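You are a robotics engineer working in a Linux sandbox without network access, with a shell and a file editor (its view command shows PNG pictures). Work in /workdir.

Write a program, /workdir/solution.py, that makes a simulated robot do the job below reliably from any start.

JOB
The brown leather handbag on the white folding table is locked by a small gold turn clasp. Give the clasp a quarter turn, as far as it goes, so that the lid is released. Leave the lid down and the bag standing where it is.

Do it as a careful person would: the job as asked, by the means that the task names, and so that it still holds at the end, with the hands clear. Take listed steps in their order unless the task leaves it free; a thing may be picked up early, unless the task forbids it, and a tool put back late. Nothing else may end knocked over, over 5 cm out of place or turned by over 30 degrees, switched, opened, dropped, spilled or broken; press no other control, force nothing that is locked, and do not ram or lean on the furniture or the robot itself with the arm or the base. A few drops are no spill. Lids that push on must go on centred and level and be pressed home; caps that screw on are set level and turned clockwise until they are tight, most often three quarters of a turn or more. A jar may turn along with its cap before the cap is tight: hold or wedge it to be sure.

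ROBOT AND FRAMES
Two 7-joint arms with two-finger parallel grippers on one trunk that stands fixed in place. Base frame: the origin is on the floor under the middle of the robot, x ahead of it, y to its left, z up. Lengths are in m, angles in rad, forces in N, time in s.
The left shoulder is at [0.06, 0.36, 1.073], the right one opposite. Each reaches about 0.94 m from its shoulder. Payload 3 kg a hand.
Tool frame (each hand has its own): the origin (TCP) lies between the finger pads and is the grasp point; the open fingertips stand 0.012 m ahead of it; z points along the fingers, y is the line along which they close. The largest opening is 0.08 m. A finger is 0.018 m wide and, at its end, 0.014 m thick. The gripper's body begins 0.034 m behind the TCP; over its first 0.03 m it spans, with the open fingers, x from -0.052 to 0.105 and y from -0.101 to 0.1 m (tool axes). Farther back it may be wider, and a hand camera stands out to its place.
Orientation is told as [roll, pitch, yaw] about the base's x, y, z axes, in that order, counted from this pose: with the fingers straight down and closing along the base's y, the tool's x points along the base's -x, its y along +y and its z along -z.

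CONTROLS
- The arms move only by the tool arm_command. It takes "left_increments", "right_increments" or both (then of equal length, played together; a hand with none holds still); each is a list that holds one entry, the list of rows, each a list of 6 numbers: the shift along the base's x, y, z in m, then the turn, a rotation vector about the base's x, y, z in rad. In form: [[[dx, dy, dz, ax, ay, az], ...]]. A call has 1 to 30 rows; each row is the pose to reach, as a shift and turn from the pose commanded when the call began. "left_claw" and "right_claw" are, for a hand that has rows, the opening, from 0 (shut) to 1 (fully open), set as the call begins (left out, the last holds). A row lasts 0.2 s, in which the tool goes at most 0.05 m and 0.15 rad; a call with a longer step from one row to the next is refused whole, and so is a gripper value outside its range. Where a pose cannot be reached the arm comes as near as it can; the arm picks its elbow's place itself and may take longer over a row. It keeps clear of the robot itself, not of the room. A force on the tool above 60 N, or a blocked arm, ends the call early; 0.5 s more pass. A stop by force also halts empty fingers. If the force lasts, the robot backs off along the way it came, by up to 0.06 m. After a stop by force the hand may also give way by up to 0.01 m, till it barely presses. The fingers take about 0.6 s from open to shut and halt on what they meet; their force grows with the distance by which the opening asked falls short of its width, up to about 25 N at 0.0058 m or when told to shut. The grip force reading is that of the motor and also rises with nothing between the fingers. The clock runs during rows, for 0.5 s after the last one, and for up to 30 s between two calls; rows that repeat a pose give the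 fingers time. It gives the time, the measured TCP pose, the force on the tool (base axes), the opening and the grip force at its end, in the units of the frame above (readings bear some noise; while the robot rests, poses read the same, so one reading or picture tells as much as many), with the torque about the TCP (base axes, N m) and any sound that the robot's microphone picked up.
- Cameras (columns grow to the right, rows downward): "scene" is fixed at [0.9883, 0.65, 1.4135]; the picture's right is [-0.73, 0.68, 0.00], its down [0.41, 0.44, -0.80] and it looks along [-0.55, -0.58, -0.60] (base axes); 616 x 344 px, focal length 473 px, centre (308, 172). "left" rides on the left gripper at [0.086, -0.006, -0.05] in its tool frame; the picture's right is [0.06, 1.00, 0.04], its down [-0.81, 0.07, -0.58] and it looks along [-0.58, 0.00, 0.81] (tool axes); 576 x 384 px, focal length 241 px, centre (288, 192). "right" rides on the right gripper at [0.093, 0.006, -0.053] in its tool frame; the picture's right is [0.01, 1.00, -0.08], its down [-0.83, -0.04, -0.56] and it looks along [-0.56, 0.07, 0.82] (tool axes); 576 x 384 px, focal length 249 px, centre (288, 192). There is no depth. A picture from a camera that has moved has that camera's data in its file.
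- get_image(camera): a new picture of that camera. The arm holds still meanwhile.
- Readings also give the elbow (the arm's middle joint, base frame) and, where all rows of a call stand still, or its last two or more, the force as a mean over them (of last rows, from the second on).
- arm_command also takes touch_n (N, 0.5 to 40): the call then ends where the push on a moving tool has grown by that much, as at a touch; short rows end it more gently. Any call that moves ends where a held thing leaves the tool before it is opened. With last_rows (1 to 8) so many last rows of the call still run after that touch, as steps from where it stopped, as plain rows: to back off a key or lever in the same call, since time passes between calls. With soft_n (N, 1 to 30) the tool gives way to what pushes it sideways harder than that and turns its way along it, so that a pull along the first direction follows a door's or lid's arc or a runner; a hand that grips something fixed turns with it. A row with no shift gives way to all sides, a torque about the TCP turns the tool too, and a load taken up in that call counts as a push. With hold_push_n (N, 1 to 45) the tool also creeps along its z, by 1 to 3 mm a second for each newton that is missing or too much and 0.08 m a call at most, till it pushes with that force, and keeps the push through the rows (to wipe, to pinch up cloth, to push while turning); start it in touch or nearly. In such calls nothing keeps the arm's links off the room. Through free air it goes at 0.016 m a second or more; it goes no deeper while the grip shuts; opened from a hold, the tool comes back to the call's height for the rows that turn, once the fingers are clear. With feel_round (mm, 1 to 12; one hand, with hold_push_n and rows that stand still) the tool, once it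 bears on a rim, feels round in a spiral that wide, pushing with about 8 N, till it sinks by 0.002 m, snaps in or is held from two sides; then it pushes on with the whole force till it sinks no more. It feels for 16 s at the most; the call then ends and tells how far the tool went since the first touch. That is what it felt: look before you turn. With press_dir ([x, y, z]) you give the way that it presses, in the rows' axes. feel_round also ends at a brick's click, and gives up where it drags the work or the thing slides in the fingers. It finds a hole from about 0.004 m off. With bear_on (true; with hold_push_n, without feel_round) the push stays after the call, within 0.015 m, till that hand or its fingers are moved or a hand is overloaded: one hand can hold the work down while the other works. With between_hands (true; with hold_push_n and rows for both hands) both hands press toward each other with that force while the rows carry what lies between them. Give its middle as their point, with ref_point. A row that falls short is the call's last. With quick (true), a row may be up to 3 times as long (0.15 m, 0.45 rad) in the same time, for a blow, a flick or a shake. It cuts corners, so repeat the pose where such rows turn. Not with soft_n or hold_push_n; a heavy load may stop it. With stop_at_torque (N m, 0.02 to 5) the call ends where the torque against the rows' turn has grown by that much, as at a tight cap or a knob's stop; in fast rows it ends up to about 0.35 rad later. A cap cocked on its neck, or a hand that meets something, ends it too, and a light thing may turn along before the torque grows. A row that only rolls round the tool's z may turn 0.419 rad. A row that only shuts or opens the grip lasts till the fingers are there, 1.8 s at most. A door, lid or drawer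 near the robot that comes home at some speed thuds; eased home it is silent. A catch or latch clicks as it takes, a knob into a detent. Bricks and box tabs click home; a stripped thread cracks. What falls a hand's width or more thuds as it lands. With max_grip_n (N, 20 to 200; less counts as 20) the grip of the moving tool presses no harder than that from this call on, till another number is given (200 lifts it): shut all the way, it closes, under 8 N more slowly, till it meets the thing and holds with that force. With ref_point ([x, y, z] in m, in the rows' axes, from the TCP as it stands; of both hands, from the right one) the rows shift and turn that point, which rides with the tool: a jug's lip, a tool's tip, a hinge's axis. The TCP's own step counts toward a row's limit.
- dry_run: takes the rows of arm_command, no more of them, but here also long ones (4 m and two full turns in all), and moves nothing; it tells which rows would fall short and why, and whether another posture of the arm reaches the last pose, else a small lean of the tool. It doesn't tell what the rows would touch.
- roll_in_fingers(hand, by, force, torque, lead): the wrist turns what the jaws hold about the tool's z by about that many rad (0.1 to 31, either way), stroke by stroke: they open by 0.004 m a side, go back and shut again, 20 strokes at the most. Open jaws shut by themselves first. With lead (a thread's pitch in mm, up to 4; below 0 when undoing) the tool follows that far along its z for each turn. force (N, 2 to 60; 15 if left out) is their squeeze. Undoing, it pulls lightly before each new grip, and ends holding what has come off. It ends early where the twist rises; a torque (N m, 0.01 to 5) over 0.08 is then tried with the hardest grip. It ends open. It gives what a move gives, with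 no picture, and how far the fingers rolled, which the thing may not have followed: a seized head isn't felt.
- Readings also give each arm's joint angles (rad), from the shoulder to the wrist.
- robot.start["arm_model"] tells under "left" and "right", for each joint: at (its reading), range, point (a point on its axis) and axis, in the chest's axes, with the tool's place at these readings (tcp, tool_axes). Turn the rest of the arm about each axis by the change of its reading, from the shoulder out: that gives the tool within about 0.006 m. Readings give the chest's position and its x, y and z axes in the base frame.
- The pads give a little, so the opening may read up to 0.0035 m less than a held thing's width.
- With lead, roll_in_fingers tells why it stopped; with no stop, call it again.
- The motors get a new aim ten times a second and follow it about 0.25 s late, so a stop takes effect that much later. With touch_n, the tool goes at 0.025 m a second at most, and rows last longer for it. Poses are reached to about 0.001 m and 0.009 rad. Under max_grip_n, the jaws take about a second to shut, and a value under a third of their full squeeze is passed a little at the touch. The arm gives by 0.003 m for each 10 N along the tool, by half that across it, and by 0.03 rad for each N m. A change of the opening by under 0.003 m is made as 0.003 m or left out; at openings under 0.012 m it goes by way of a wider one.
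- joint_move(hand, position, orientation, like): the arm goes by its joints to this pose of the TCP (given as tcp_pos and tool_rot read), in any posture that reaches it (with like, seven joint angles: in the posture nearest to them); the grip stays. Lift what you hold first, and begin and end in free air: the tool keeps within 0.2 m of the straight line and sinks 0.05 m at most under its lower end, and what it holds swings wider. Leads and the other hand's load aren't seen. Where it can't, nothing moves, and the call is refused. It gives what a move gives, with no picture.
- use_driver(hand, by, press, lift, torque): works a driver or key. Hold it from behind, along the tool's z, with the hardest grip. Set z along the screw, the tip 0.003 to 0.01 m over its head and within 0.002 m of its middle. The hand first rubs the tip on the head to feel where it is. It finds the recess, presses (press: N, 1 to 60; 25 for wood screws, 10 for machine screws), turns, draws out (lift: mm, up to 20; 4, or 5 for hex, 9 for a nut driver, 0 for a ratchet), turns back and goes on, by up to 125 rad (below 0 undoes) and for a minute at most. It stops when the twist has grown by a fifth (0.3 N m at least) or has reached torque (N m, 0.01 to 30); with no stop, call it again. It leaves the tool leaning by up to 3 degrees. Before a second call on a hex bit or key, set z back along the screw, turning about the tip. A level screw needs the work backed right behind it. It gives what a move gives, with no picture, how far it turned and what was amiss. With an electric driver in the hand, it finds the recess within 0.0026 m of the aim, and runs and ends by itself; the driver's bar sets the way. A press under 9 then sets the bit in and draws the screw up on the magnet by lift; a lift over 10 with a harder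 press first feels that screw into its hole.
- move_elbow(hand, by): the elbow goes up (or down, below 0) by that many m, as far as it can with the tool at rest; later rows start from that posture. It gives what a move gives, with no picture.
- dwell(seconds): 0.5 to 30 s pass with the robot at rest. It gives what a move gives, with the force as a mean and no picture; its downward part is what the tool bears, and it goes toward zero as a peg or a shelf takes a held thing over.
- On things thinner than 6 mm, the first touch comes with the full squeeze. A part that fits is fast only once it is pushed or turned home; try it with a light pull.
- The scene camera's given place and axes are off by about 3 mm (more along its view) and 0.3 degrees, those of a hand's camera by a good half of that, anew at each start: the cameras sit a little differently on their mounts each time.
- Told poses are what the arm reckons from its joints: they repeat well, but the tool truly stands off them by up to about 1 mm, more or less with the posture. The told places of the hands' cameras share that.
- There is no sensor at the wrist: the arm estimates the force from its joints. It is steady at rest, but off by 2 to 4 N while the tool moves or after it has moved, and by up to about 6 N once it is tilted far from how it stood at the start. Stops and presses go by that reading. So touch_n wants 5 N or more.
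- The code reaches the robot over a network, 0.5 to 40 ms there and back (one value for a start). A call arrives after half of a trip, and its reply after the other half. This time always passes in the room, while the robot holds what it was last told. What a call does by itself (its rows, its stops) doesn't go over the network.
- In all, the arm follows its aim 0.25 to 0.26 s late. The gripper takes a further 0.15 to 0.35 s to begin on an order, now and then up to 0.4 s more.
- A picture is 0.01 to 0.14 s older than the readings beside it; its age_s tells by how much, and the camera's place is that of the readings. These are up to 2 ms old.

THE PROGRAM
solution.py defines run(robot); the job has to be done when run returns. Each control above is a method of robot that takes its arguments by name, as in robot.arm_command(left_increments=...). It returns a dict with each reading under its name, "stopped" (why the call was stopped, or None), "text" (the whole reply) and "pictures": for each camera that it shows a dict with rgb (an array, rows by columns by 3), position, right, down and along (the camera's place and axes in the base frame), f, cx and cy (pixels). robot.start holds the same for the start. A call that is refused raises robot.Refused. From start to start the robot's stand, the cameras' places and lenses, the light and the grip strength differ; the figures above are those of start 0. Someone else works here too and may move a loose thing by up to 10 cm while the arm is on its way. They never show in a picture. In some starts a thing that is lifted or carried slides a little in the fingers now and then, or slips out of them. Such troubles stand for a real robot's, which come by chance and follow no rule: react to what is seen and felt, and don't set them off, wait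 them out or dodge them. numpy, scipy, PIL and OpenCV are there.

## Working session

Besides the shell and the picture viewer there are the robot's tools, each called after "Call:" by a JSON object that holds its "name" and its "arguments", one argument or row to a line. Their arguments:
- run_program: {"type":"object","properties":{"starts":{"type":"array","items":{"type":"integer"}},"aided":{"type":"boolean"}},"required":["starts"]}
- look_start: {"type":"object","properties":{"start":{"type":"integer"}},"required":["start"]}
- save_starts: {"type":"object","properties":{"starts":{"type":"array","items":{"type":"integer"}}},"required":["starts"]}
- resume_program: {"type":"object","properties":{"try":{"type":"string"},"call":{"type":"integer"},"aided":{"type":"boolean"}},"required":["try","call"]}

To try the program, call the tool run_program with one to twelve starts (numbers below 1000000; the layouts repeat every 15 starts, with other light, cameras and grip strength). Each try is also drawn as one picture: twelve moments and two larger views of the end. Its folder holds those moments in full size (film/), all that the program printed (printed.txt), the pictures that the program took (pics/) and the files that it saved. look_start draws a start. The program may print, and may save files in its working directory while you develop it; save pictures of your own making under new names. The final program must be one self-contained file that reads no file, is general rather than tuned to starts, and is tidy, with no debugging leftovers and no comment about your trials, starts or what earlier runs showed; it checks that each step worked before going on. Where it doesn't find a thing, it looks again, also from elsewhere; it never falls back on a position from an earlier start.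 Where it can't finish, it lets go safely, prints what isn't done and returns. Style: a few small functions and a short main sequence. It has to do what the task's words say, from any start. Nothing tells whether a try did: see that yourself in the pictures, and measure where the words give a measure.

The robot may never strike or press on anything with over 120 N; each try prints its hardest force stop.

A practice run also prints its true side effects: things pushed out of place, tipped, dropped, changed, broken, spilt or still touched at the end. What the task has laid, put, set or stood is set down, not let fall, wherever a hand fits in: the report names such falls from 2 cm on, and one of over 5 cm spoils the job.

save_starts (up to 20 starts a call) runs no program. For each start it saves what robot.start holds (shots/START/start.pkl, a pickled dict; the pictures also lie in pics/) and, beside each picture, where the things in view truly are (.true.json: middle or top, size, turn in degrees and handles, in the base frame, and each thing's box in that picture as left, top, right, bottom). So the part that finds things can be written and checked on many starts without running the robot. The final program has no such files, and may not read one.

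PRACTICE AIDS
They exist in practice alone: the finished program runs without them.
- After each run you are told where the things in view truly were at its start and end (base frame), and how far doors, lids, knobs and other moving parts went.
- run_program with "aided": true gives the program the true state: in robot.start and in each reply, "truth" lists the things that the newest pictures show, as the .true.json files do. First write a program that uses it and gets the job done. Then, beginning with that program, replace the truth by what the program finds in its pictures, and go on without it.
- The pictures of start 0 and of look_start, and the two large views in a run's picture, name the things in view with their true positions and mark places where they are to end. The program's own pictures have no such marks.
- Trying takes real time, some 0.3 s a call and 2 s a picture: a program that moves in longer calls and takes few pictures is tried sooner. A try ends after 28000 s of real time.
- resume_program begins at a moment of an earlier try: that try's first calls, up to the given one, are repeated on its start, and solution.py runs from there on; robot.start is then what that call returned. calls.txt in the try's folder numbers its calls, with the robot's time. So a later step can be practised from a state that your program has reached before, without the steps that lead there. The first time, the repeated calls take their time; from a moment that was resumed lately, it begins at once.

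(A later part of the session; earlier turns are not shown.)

View /workdir/pics/m_scene.png

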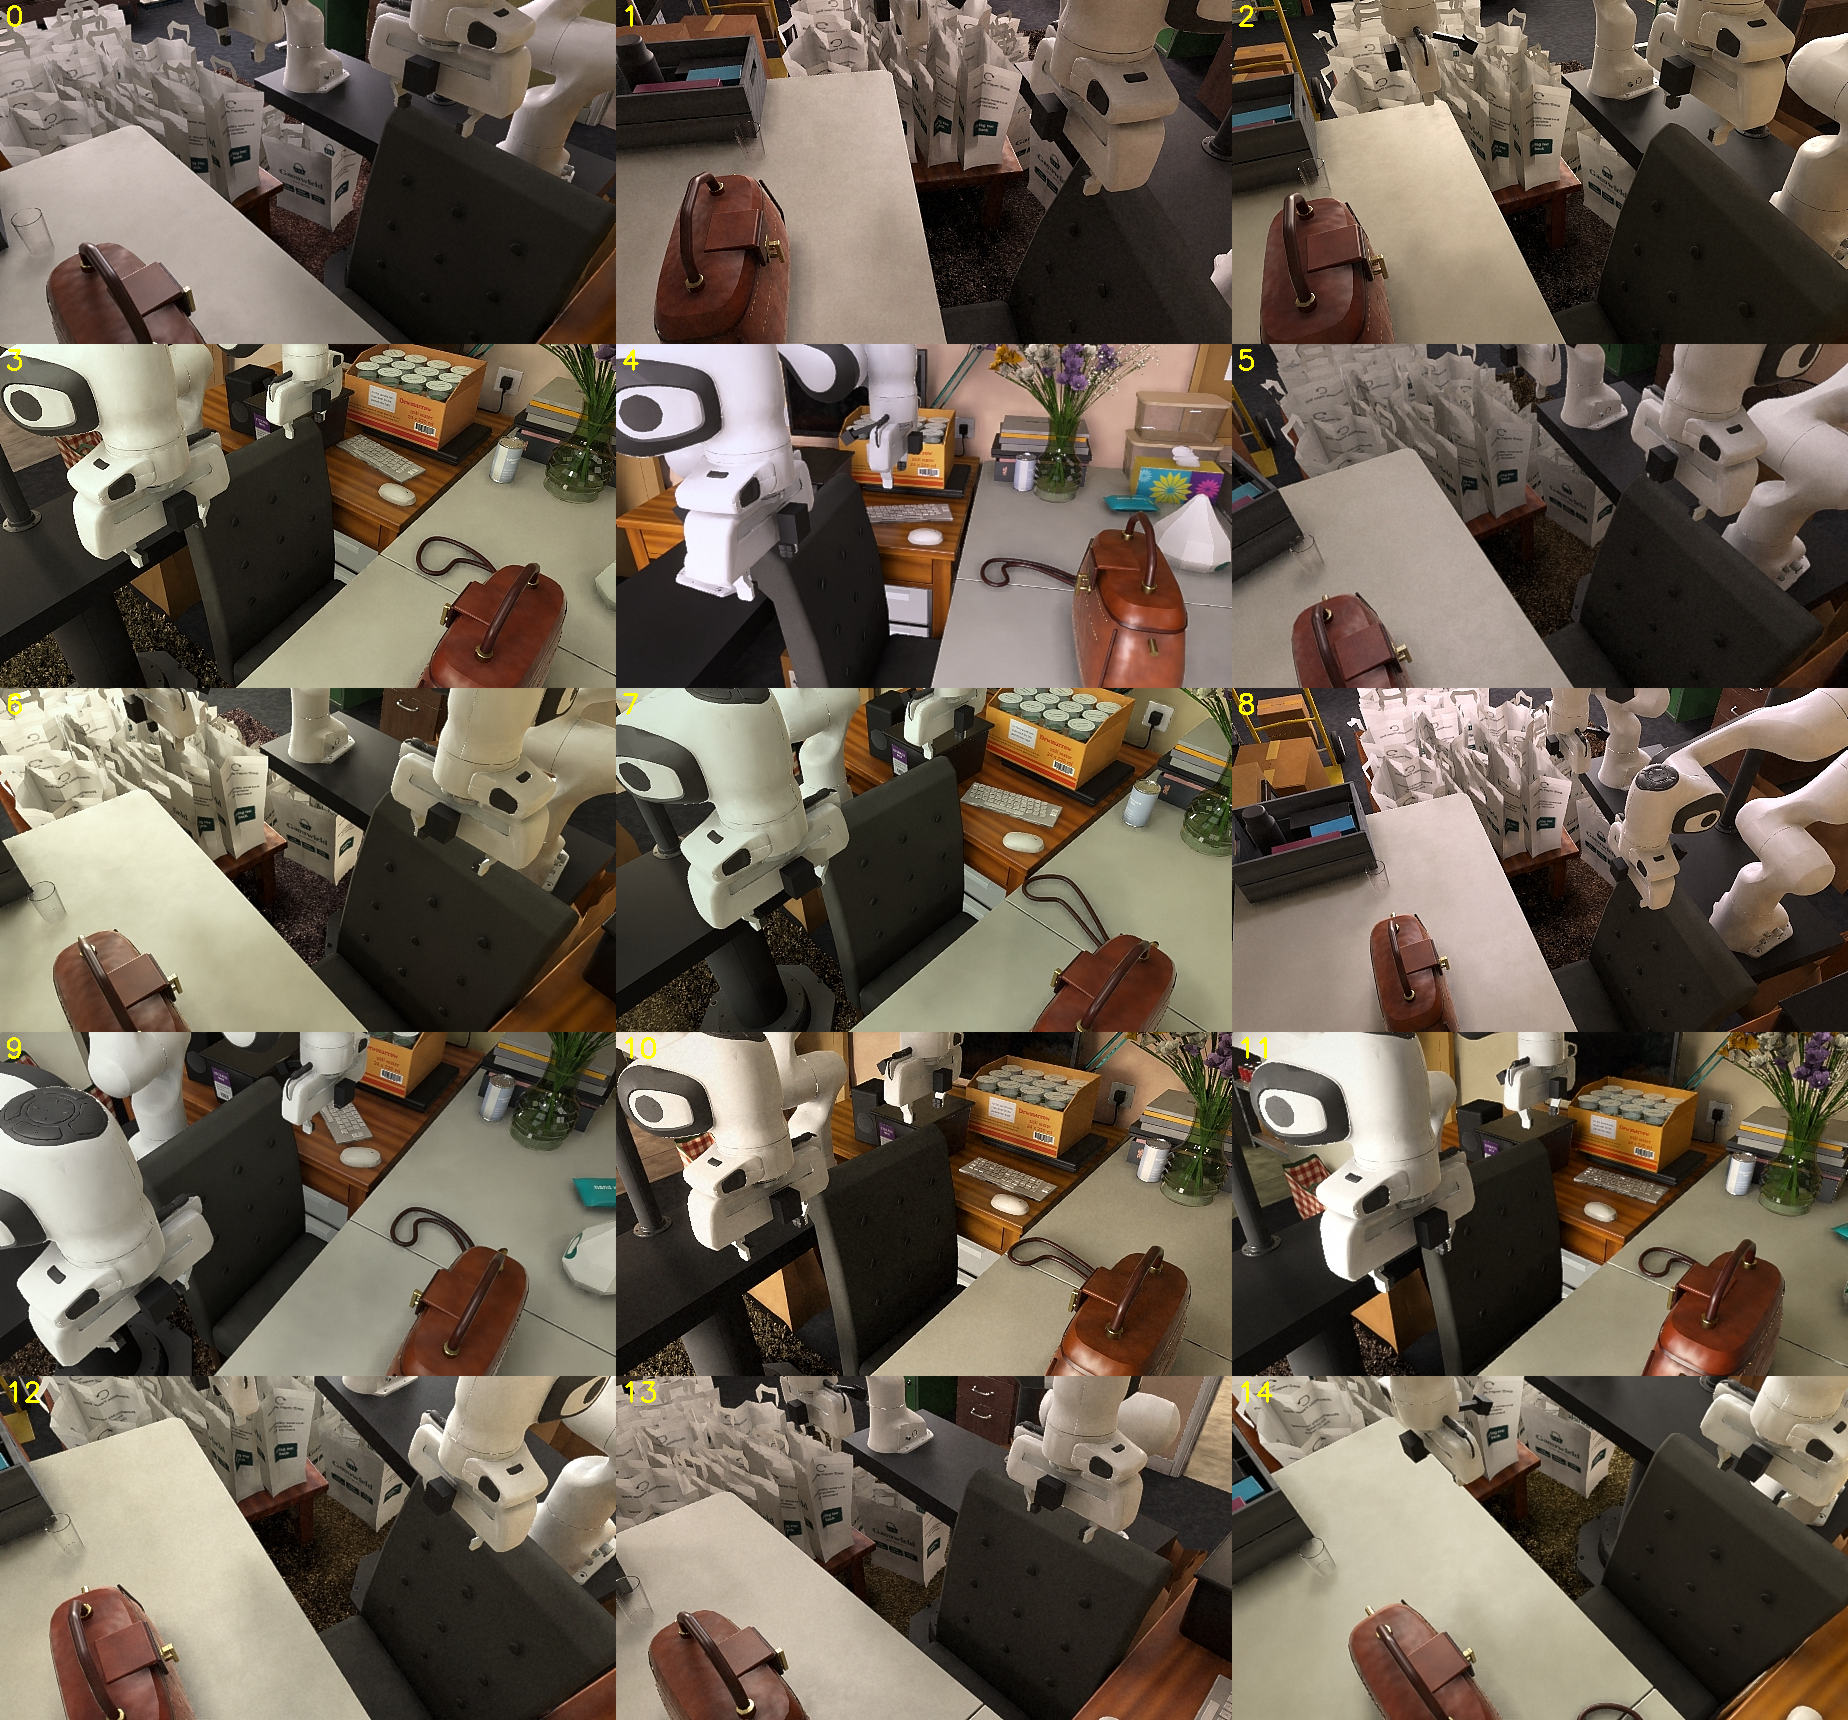

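View /workdir/pics/m_left.png

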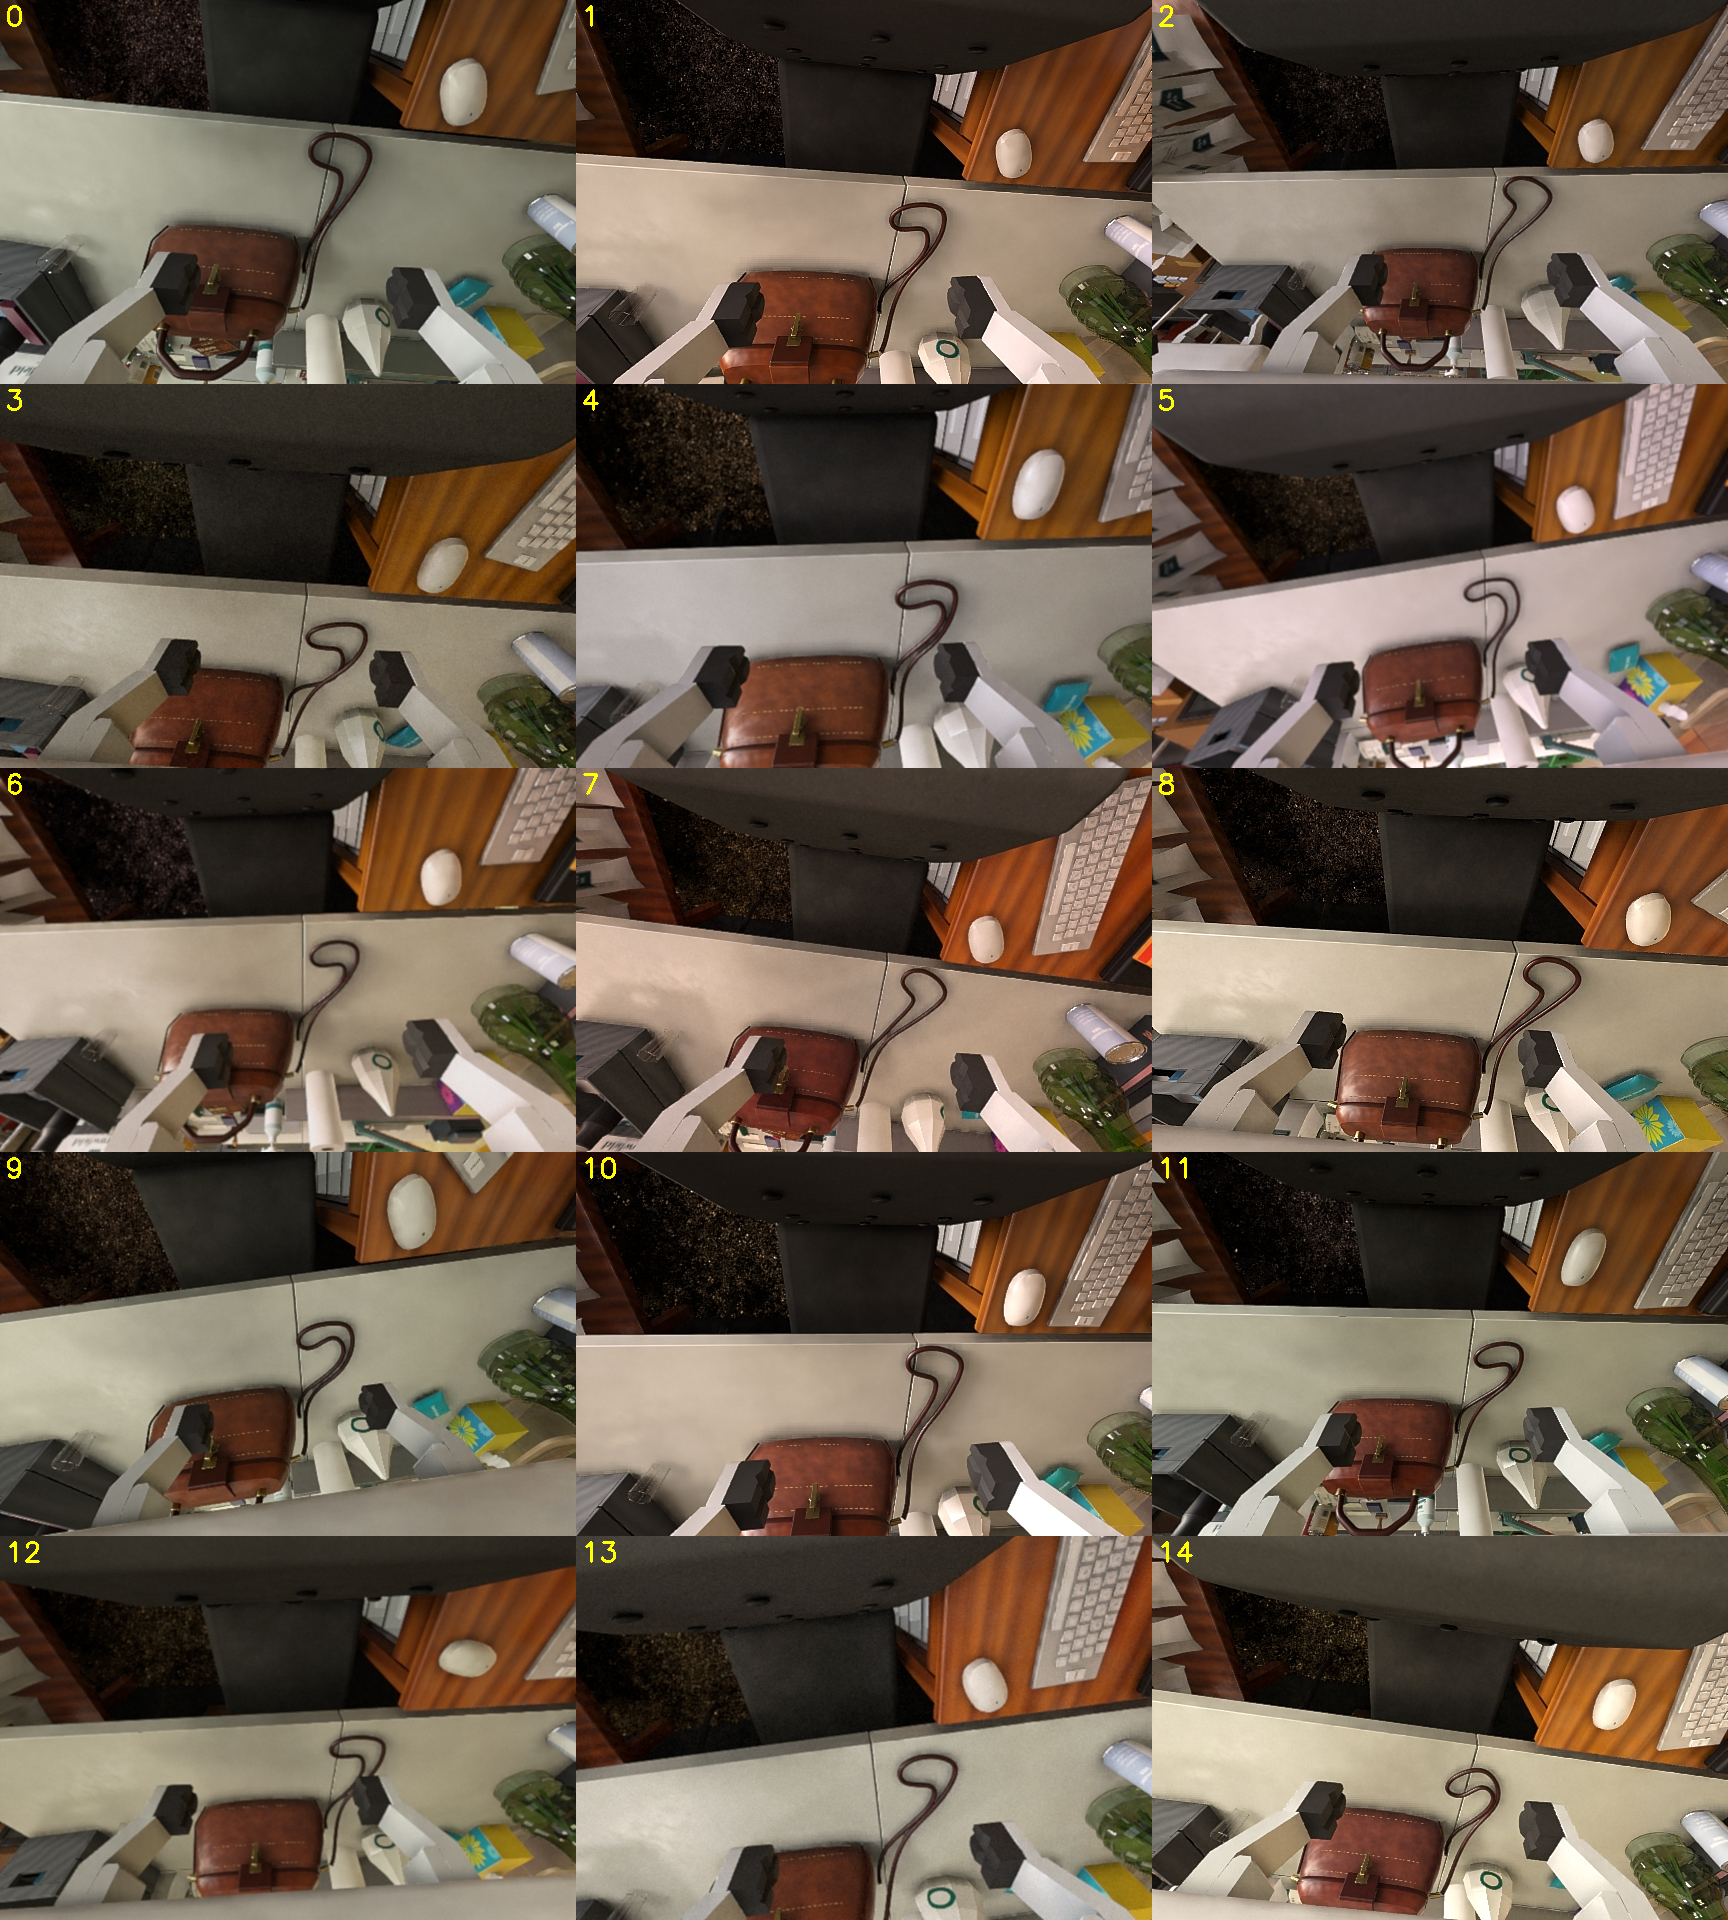

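View /workdir/pics/m_right.png

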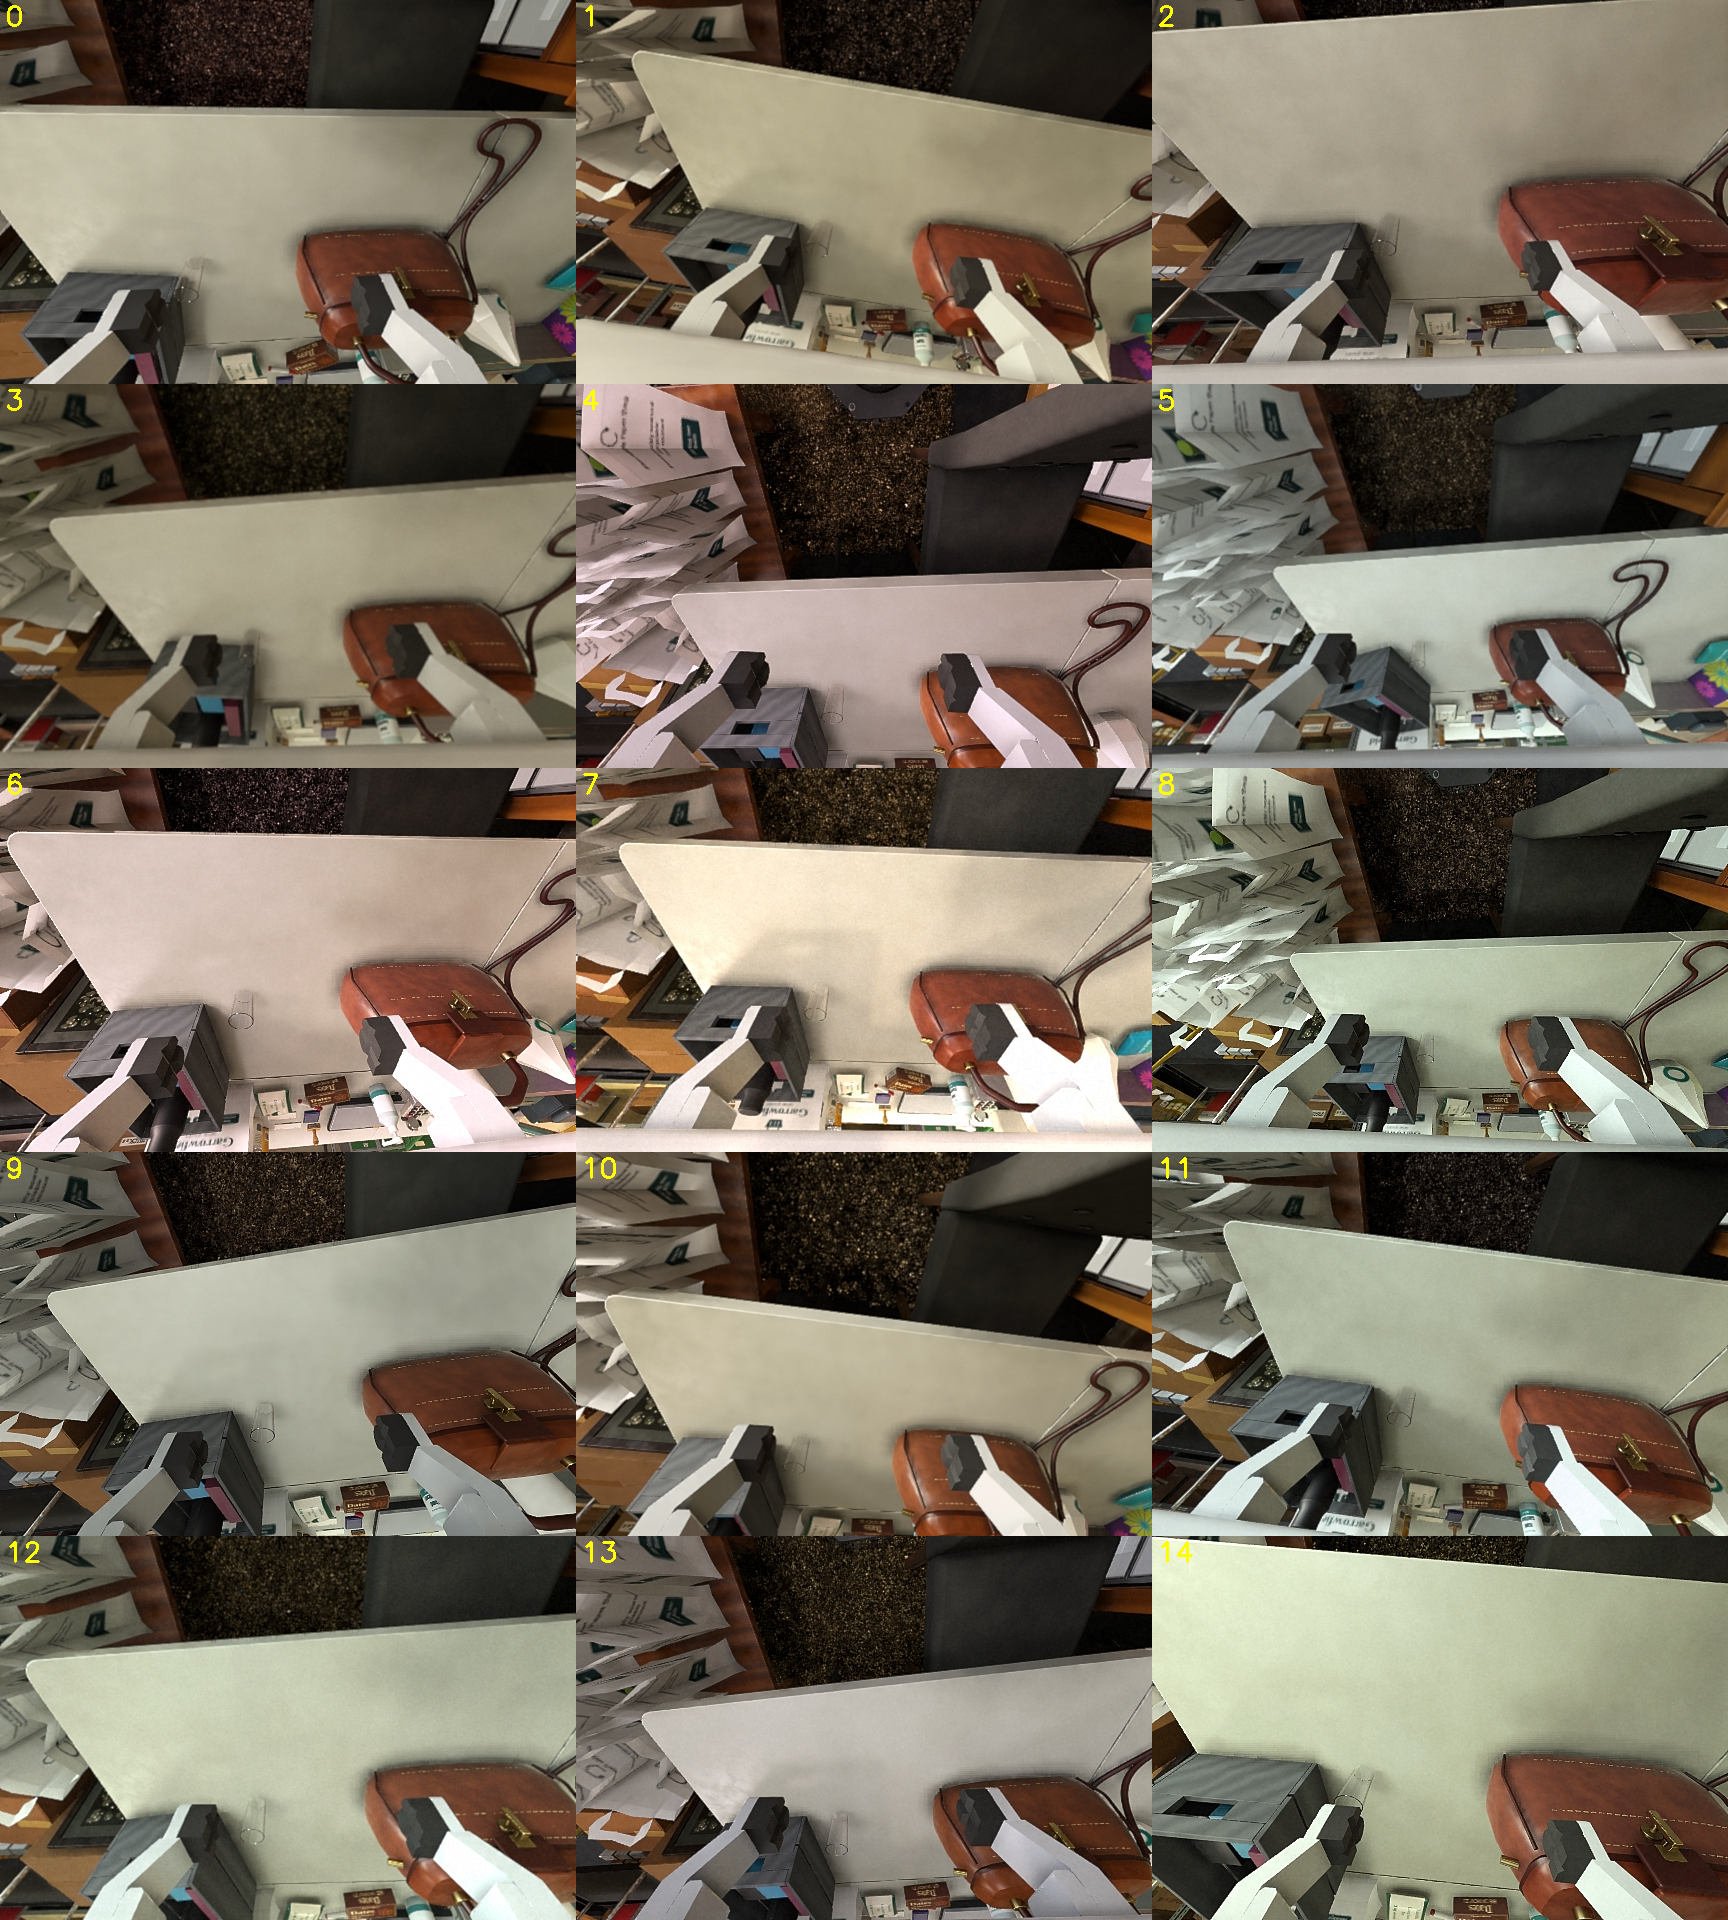

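```bash
cd /workdir; python3 -c "
import json
for s in range(20):
    seen={}
    for cam in ['scene','left','right']:
        for t in json.load(open(f'shots/{s}/pics/000_{cam}.true.json'))['things']:
            seen.setdefault(t['name'],t); seen[t['name']].setdefault('cams',[]).append(cam[0])
    c=seen.get('handbag turn clasp')
    print(s,list(seen), {k:v for k,v in c.items() if k not in('name','box','moves')} if c else None)
"
```

```text
0 ['handbag turn clasp', 'shoulder strap'] {'centre': [0.83, 0.237, 0.889], 'handles': [[0.828, 0.237, 0.886]], 'axis': [1.0, -0.03, 0.0], 'pivot': [0.835, 0.237, 0.882], 'now': 0.0, 'shut_open': [0.0, 90.0], 'cams': ['s', 'l', 'r']}
1 ['handbag turn clasp'] {'centre': [0.838, 0.175, 0.893], 'handles': [[0.836, 0.176, 0.89]], 'axis': [1.0, -0.09, 0.0], 'pivot': [0.843, 0.175, 0.886], 'now': 0.0, 'shut_open': [0.0, 90.0], 'cams': ['s', 'l', 'r']}
2 ['handbag turn clasp', 'handbag lid', 'small glass', 'leather handbag'] {'centre': [0.797, 0.244, 0.883], 'handles': [[0.796, 0.244, 0.88]], 'axis': [1.0, -0.02, 0.0], 'pivot': [0.803, 0.244, 0.876], 'now': 0.0, 'shut_open': [0.0, 90.0], 'cams': ['s', 'l', 'r']}
3 ['handbag turn clasp', 'computer mouse'] {'centre': [0.842, 0.259, 0.897], 'handles': [[0.84, 0.259, 0.893]], 'axis': [1.0, -0.01, 0.0], 'pivot': [0.847, 0.259, 0.889], 'now': 0.0, 'shut_open': [0.0, 90.0], 'cams': ['s', 'l', 'r']}
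4 ['handbag turn clasp', 'computer mouse', 'shoulder strap'] {'centre': [0.811, 0.278, 0.886], 'handles': [[0.81, 0.278, 0.883]], 'axis': [1.0, 0.04, 0.0], 'pivot': [0.817, 0.278, 0.879], 'now': 0.0, 'shut_open': [0.0, 90.0], 'cams': ['s', 'l', 'r']}
5 ['handbag turn clasp'] {'centre': [0.8, 0.305, 0.889], 'handles': [[0.798, 0.305, 0.886]], 'axis': [1.0, 0.07, 0.0], 'pivot': [0.805, 0.305, 0.882], 'now': 0.0, 'shut_open': [0.0, 90.0], 'cams': ['s', 'l', 'r']}
6 ['handbag turn clasp'] {'centre': [0.841, 0.191, 0.892], 'handles': [[0.839, 0.191, 0.888]], 'axis': [1.0, -0.07, 0.0], 'pivot': [0.846, 0.191, 0.884], 'now': 0.0, 'shut_open': [0.0, 90.0], 'cams': ['s', 'l', 'r']}
7 ['handbag turn clasp', 'computer mouse'] {'centre': [0.829, 0.206, 0.894], 'handles': [[0.827, 0.207, 0.89]], 'axis': [1.0, -0.07, 0.0], 'pivot': [0.834, 0.206, 0.886], 'now': 0.0, 'shut_open': [0.0, 90.0], 'cams': ['s', 'l', 'r']}
8 ['handbag turn clasp'] {'centre': [0.824, 0.281, 0.885], 'handles': [[0.823, 0.281, 0.882]], 'axis': [1.0, 0.03, 0.0], 'pivot': [0.83, 0.281, 0.878], 'now': 0.0, 'shut_open': [0.0, 90.0], 'cams': ['s', 'l', 'r']}
9 ['handbag turn clasp', 'computer mouse', 'shoulder strap', 'enter key', 'handbag lid'] {'centre': [0.758, 0.313, 0.892], 'handles': [[0.756, 0.313, 0.888]], 'axis': [1.0, 0.06, 0.0], 'pivot': [0.763, 0.313, 0.884], 'now': 0.0, 'shut_open': [0.0, 90.0], 'cams': ['s', 'l', 'r']}
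10 ['handbag turn clasp'] {'centre': [0.842, 0.213, 0.894], 'handles': [[0.84, 0.213, 0.89]], 'axis': [1.0, -0.07, 0.0], 'pivot': [0.847, 0.213, 0.886], 'now': 0.0, 'shut_open': [0.0, 90.0], 'cams': ['s', 'l', 'r']}
11 ['handbag turn clasp', 'computer mouse', 'small glass'] {'centre': [0.818, 0.216, 0.896], 'handles': [[0.817, 0.217, 0.892]], 'axis': [1.0, -0.07, 0.0], 'pivot': [0.824, 0.216, 0.888], 'now': 0.0, 'shut_open': [0.0, 90.0], 'cams': ['s', 'l', 'r']}
12 ['handbag turn clasp', 'computer mouse'] {'centre': [0.829, 0.297, 0.894], 'handles': [[0.828, 0.297, 0.89]], 'axis': [1.0, 0.02, 0.0], 'pivot': [0.835, 0.297, 0.886], 'now': 0.0, 'shut_open': [0.0, 90.0], 'cams': ['s', 'l', 'r']}
13 ['handbag turn clasp', 'computer mouse'] {'centre': [0.769, 0.32, 0.886], 'handles': [[0.768, 0.319, 0.882]], 'axis': [1.0, 0.06, 0.0], 'pivot': [0.774, 0.32, 0.878], 'now': 0.0, 'shut_open': [0.0, 90.0], 'cams': ['s', 'l', 'r']}
14 ['handbag turn clasp', 'handbag lid', 'small glass', 'leather handbag'] {'centre': [0.848, 0.216, 0.887], 'handles': [[0.846, 0.216, 0.883]], 'axis': [1.0, -0.06, 0.0], 'pivot': [0.853, 0.216, 0.879], 'now': 0.0, 'shut_open': [0.0, 90.0], 'cams': ['s', 'l', 'r']}
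15 ['handbag turn clasp', 'handbag lid'] {'centre': [0.83, 0.237, 0.889], 'handles': [[0.828, 0.237, 0.886]], 'axis': [1.0, -0.03, 0.0], 'pivot': [0.835, 0.236, 0.882], 'now': 0.0, 'shut_open': [0.0, 90.0], 'cams': ['s', 'l', 'r']}
16 ['handbag turn clasp', 'computer mouse'] {'centre': [0.838, 0.175, 0.893], 'handles': [[0.836, 0.175, 0.89]], 'axis': [1.0, -0.09, 0.0], 'pivot': [0.843, 0.175, 0.886], 'now': 0.0, 'shut_open': [0.0, 90.0], 'cams': ['s', 'l', 'r']}
17 ['handbag turn clasp', 'computer mouse', 'handbag lid', 'shoulder strap'] {'centre': [0.797, 0.244, 0.883], 'handles': [[0.796, 0.244, 0.88]], 'axis': [1.0, -0.02, 0.0], 'pivot': [0.803, 0.244, 0.876], 'now': 0.0, 'shut_open': [0.0, 90.0], 'cams': ['s', 'l', 'r']}
18 ['handbag turn clasp'] {'centre': [0.842, 0.259, 0.897], 'handles': [[0.84, 0.259, 0.893]], 'axis': [1.0, -0.01, 0.0], 'pivot': [0.847, 0.259, 0.889], 'now': 0.0, 'shut_open': [0.0, 90.0], 'cams': ['s', 'l', 'r']}
19 ['handbag turn clasp', 'computer mouse', 'keyboard'] {'centre': [0.811, 0.278, 0.886], 'handles': [[0.81, 0.278, 0.883]], 'axis': [1.0, 0.04, 0.0], 'pivot': [0.817, 0.278, 0.879], 'now': 0.0, 'shut_open': [0.0, 90.0], 'cams': ['s', 'l', 'r']}
```

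```bash
cd /workdir; cat > zoom.py <<'E'
import pickle,json,numpy as np,cv2
from PIL import Image
tiles=[]
for s,cam in [(1,'scene'),(2,'scene'),(4,'scene'),(5,'scene'),(12,'scene'),(10,'scene'),(14,'right'),(9,'right'),(2,'right'),(12,'right'),(4,'left'),(8,'left')]:
    d=pickle.load(open(f'shots/{s}/start.pkl','rb'))
    t=[t for t in json.load(open(f'shots/{s}/pics/000_{cam}.true.json'))['things'] if 'clasp' in t['name']][0]
    b=t['box'];c=((b[0]+b[2])/2,(b[1]+b[3])/2)
    im=cv2.getRectSubPix(np.array(d['pictures'][cam]['rgb']),(70,70),c)
    im=cv2.resize(im,None,fx=6,fy=6,interpolation=cv2.INTER_CUBIC)
    cv2.putText(im,f'{s} {cam}',(5,25),0,0.9,(255,255,0),2)
    tiles.append(im)
Image.fromarray(np.vstack([np.hstack(tiles[i:i+4]) for i in range(0,12,4)])).save('pics/z.png')
E
python3 zoom.py; cat shots/2/pics/*.true.json; echo; cat shots/14/pics/*right.true.json
```

```text
{"time_s": 0.0, "things": [{"name": "handbag turn clasp", "centre": [0.797, 0.244, 0.883], "handles": [[0.796, 0.244, 0.88]], "moves": "turns", "axis": [1.0, -0.02, 0.0], "pivot": [0.803, 0.244, 0.876], "now": 0.0, "shut_open": [0.0, 90.0], "box": [260, 282, 266, 302]}, {"name": "handbag lid", "centre": [0.88, 0.243, 0.927], "handles": [[0.883, 0.243, 1.015]], "moves": "turns", "axis": [0.02, 1.0, 0.0], "pivot": [0.947, 0.242, 0.907], "now": -0.0, "shut_open": [0.0, 105.0], "box": [210, 297, 320, 372]}, {"name": "small glass", "centre": [0.901, -0.173, 0.772], "size": [0.053, 0.051, 0.083], "yaw": -1.0, "tilt": 0, "foot_top_z": [0.73, 0.813], "box": [135, 261, 163, 290]}, {"name": "leather handbag", "centre": [0.883, 0.243, 0.818], "size": [0.356, 0.153, 0.175], "yaw": -91.0, "tilt": 0, "foot_top_z": [0.73, 0.905], "box": [207, 248, 330, 315]}]}{"time_s": 0.0, "things": [{"name": "handbag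 turn clasp", "centre": [0.797, 0.244, 0.883], "handles": [[0.796, 0.244, 0.88]], "moves": "turns", "axis": [1.0, -0.02, 0.0], "pivot": [0.803, 0.244, 0.876], "now": 0.0, "shut_open": [0.0, 90.0], "box": [490, 215, 527, 248]}, {"name": "handbag lid", "centre": [0.88, 0.243, 0.927], "handles": [[0.883, 0.243, 1.015]], "moves": "turns", "axis": [0.02, 1.0, 0.0], "pivot": [0.947, 0.242, 0.907], "now": -0.0, "shut_open": [0.0, 105.0], "box": [385, 238, 576, 321]}, {"name": "small glass", "centre": [0.901, -0.173, 0.772], "size": [0.053, 0.051, 0.083], "yaw": -1.0, "tilt": 0, "foot_top_z": [0.73, 0.813], "box": [218, 213, 248, 257]}, {"name": "leather handbag", "centre": [0.883, 0.243, 0.818], "size": [0.356, 0.153, 0.175], "yaw": -91.0, "tilt": 0, "foot_top_z": [0.73, 0.905], "box": [345, 177, 576, 279]}]}{"time_s": 0.0, "things": [{"name": "handbag turn clasp", "centre": [0.797, 0.244, 0.883], "handles": [[0.796, 0.244, 0.88]], "moves": "turns", "axis": [1.0, -0.02, 0.0], "pivot": [0.803, 0.244, 0.876], "now": 0.0, "shut_open": [0.0, 90.0], "box": [139, 254, 157, 279]}, {"name": "handbag lid", "centre": [0.88, 0.243, 0.927], "handles": [[0.883, 0.243, 1.015]], "moves": "turns", "axis": [0.02, 1.0, 0.0], "pivot": [0.947, 0.242, 0.907], "now": -0.0, "shut_open": [0.0, 105.0], "box": [28, 193, 146, 344]}, {"name": "small glass", "centre": [0.901, -0.173, 0.772], "size": [0.053, 0.051, 0.083], "yaw": -1.0, "tilt": 0, "foot_top_z": [0.73, 0.813], "box": [66, 158, 100, 200]}, {"name": "leather handbag", "centre": [0.883, 0.243, 0.818], "size": [0.356, 0.153, 0.175], "yaw": -91.0, "tilt": 0, "foot_top_z": [0.73, 0.905], "box": [113, 202, 163, 344]}]}
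{"time_s": 0.0, "things": [{"name": "handbag turn clasp", "centre": [0.848, 0.216, 0.887], "handles": [[0.846, 0.216, 0.883]], "moves": "turns", "axis": [1.0, -0.06, 0.0], "pivot": [0.853, 0.216, 0.879], "now": 0.0, "shut_open": [0.0, 90.0], "box": [494, 274, 531, 316]}, {"name": "handbag lid", "centre": [0.93, 0.211, 0.93], "handles": [[0.933, 0.211, 1.018]], "moves": "turns", "axis": [0.06, 1.0, 0.0], "pivot": [0.997, 0.208, 0.91], "now": -0.0, "shut_open": [0.0, 105.0], "box": [367, 303, 576, 384]}, {"name": "small glass", "centre": [0.934, -0.204, 0.774], "size": [0.051, 0.049, 0.081], "yaw": -3.0, "tilt": 0, "foot_top_z": [0.733, 0.815], "box": [182, 229, 222, 275]}, {"name": "leather handbag", "centre": [0.933, 0.211, 0.821], "size": [0.356, 0.153, 0.175], "yaw": -93.0, "tilt": 0, "foot_top_z": [0.733, 0.908], "box": [334, 218, 576, 347]}]}
```

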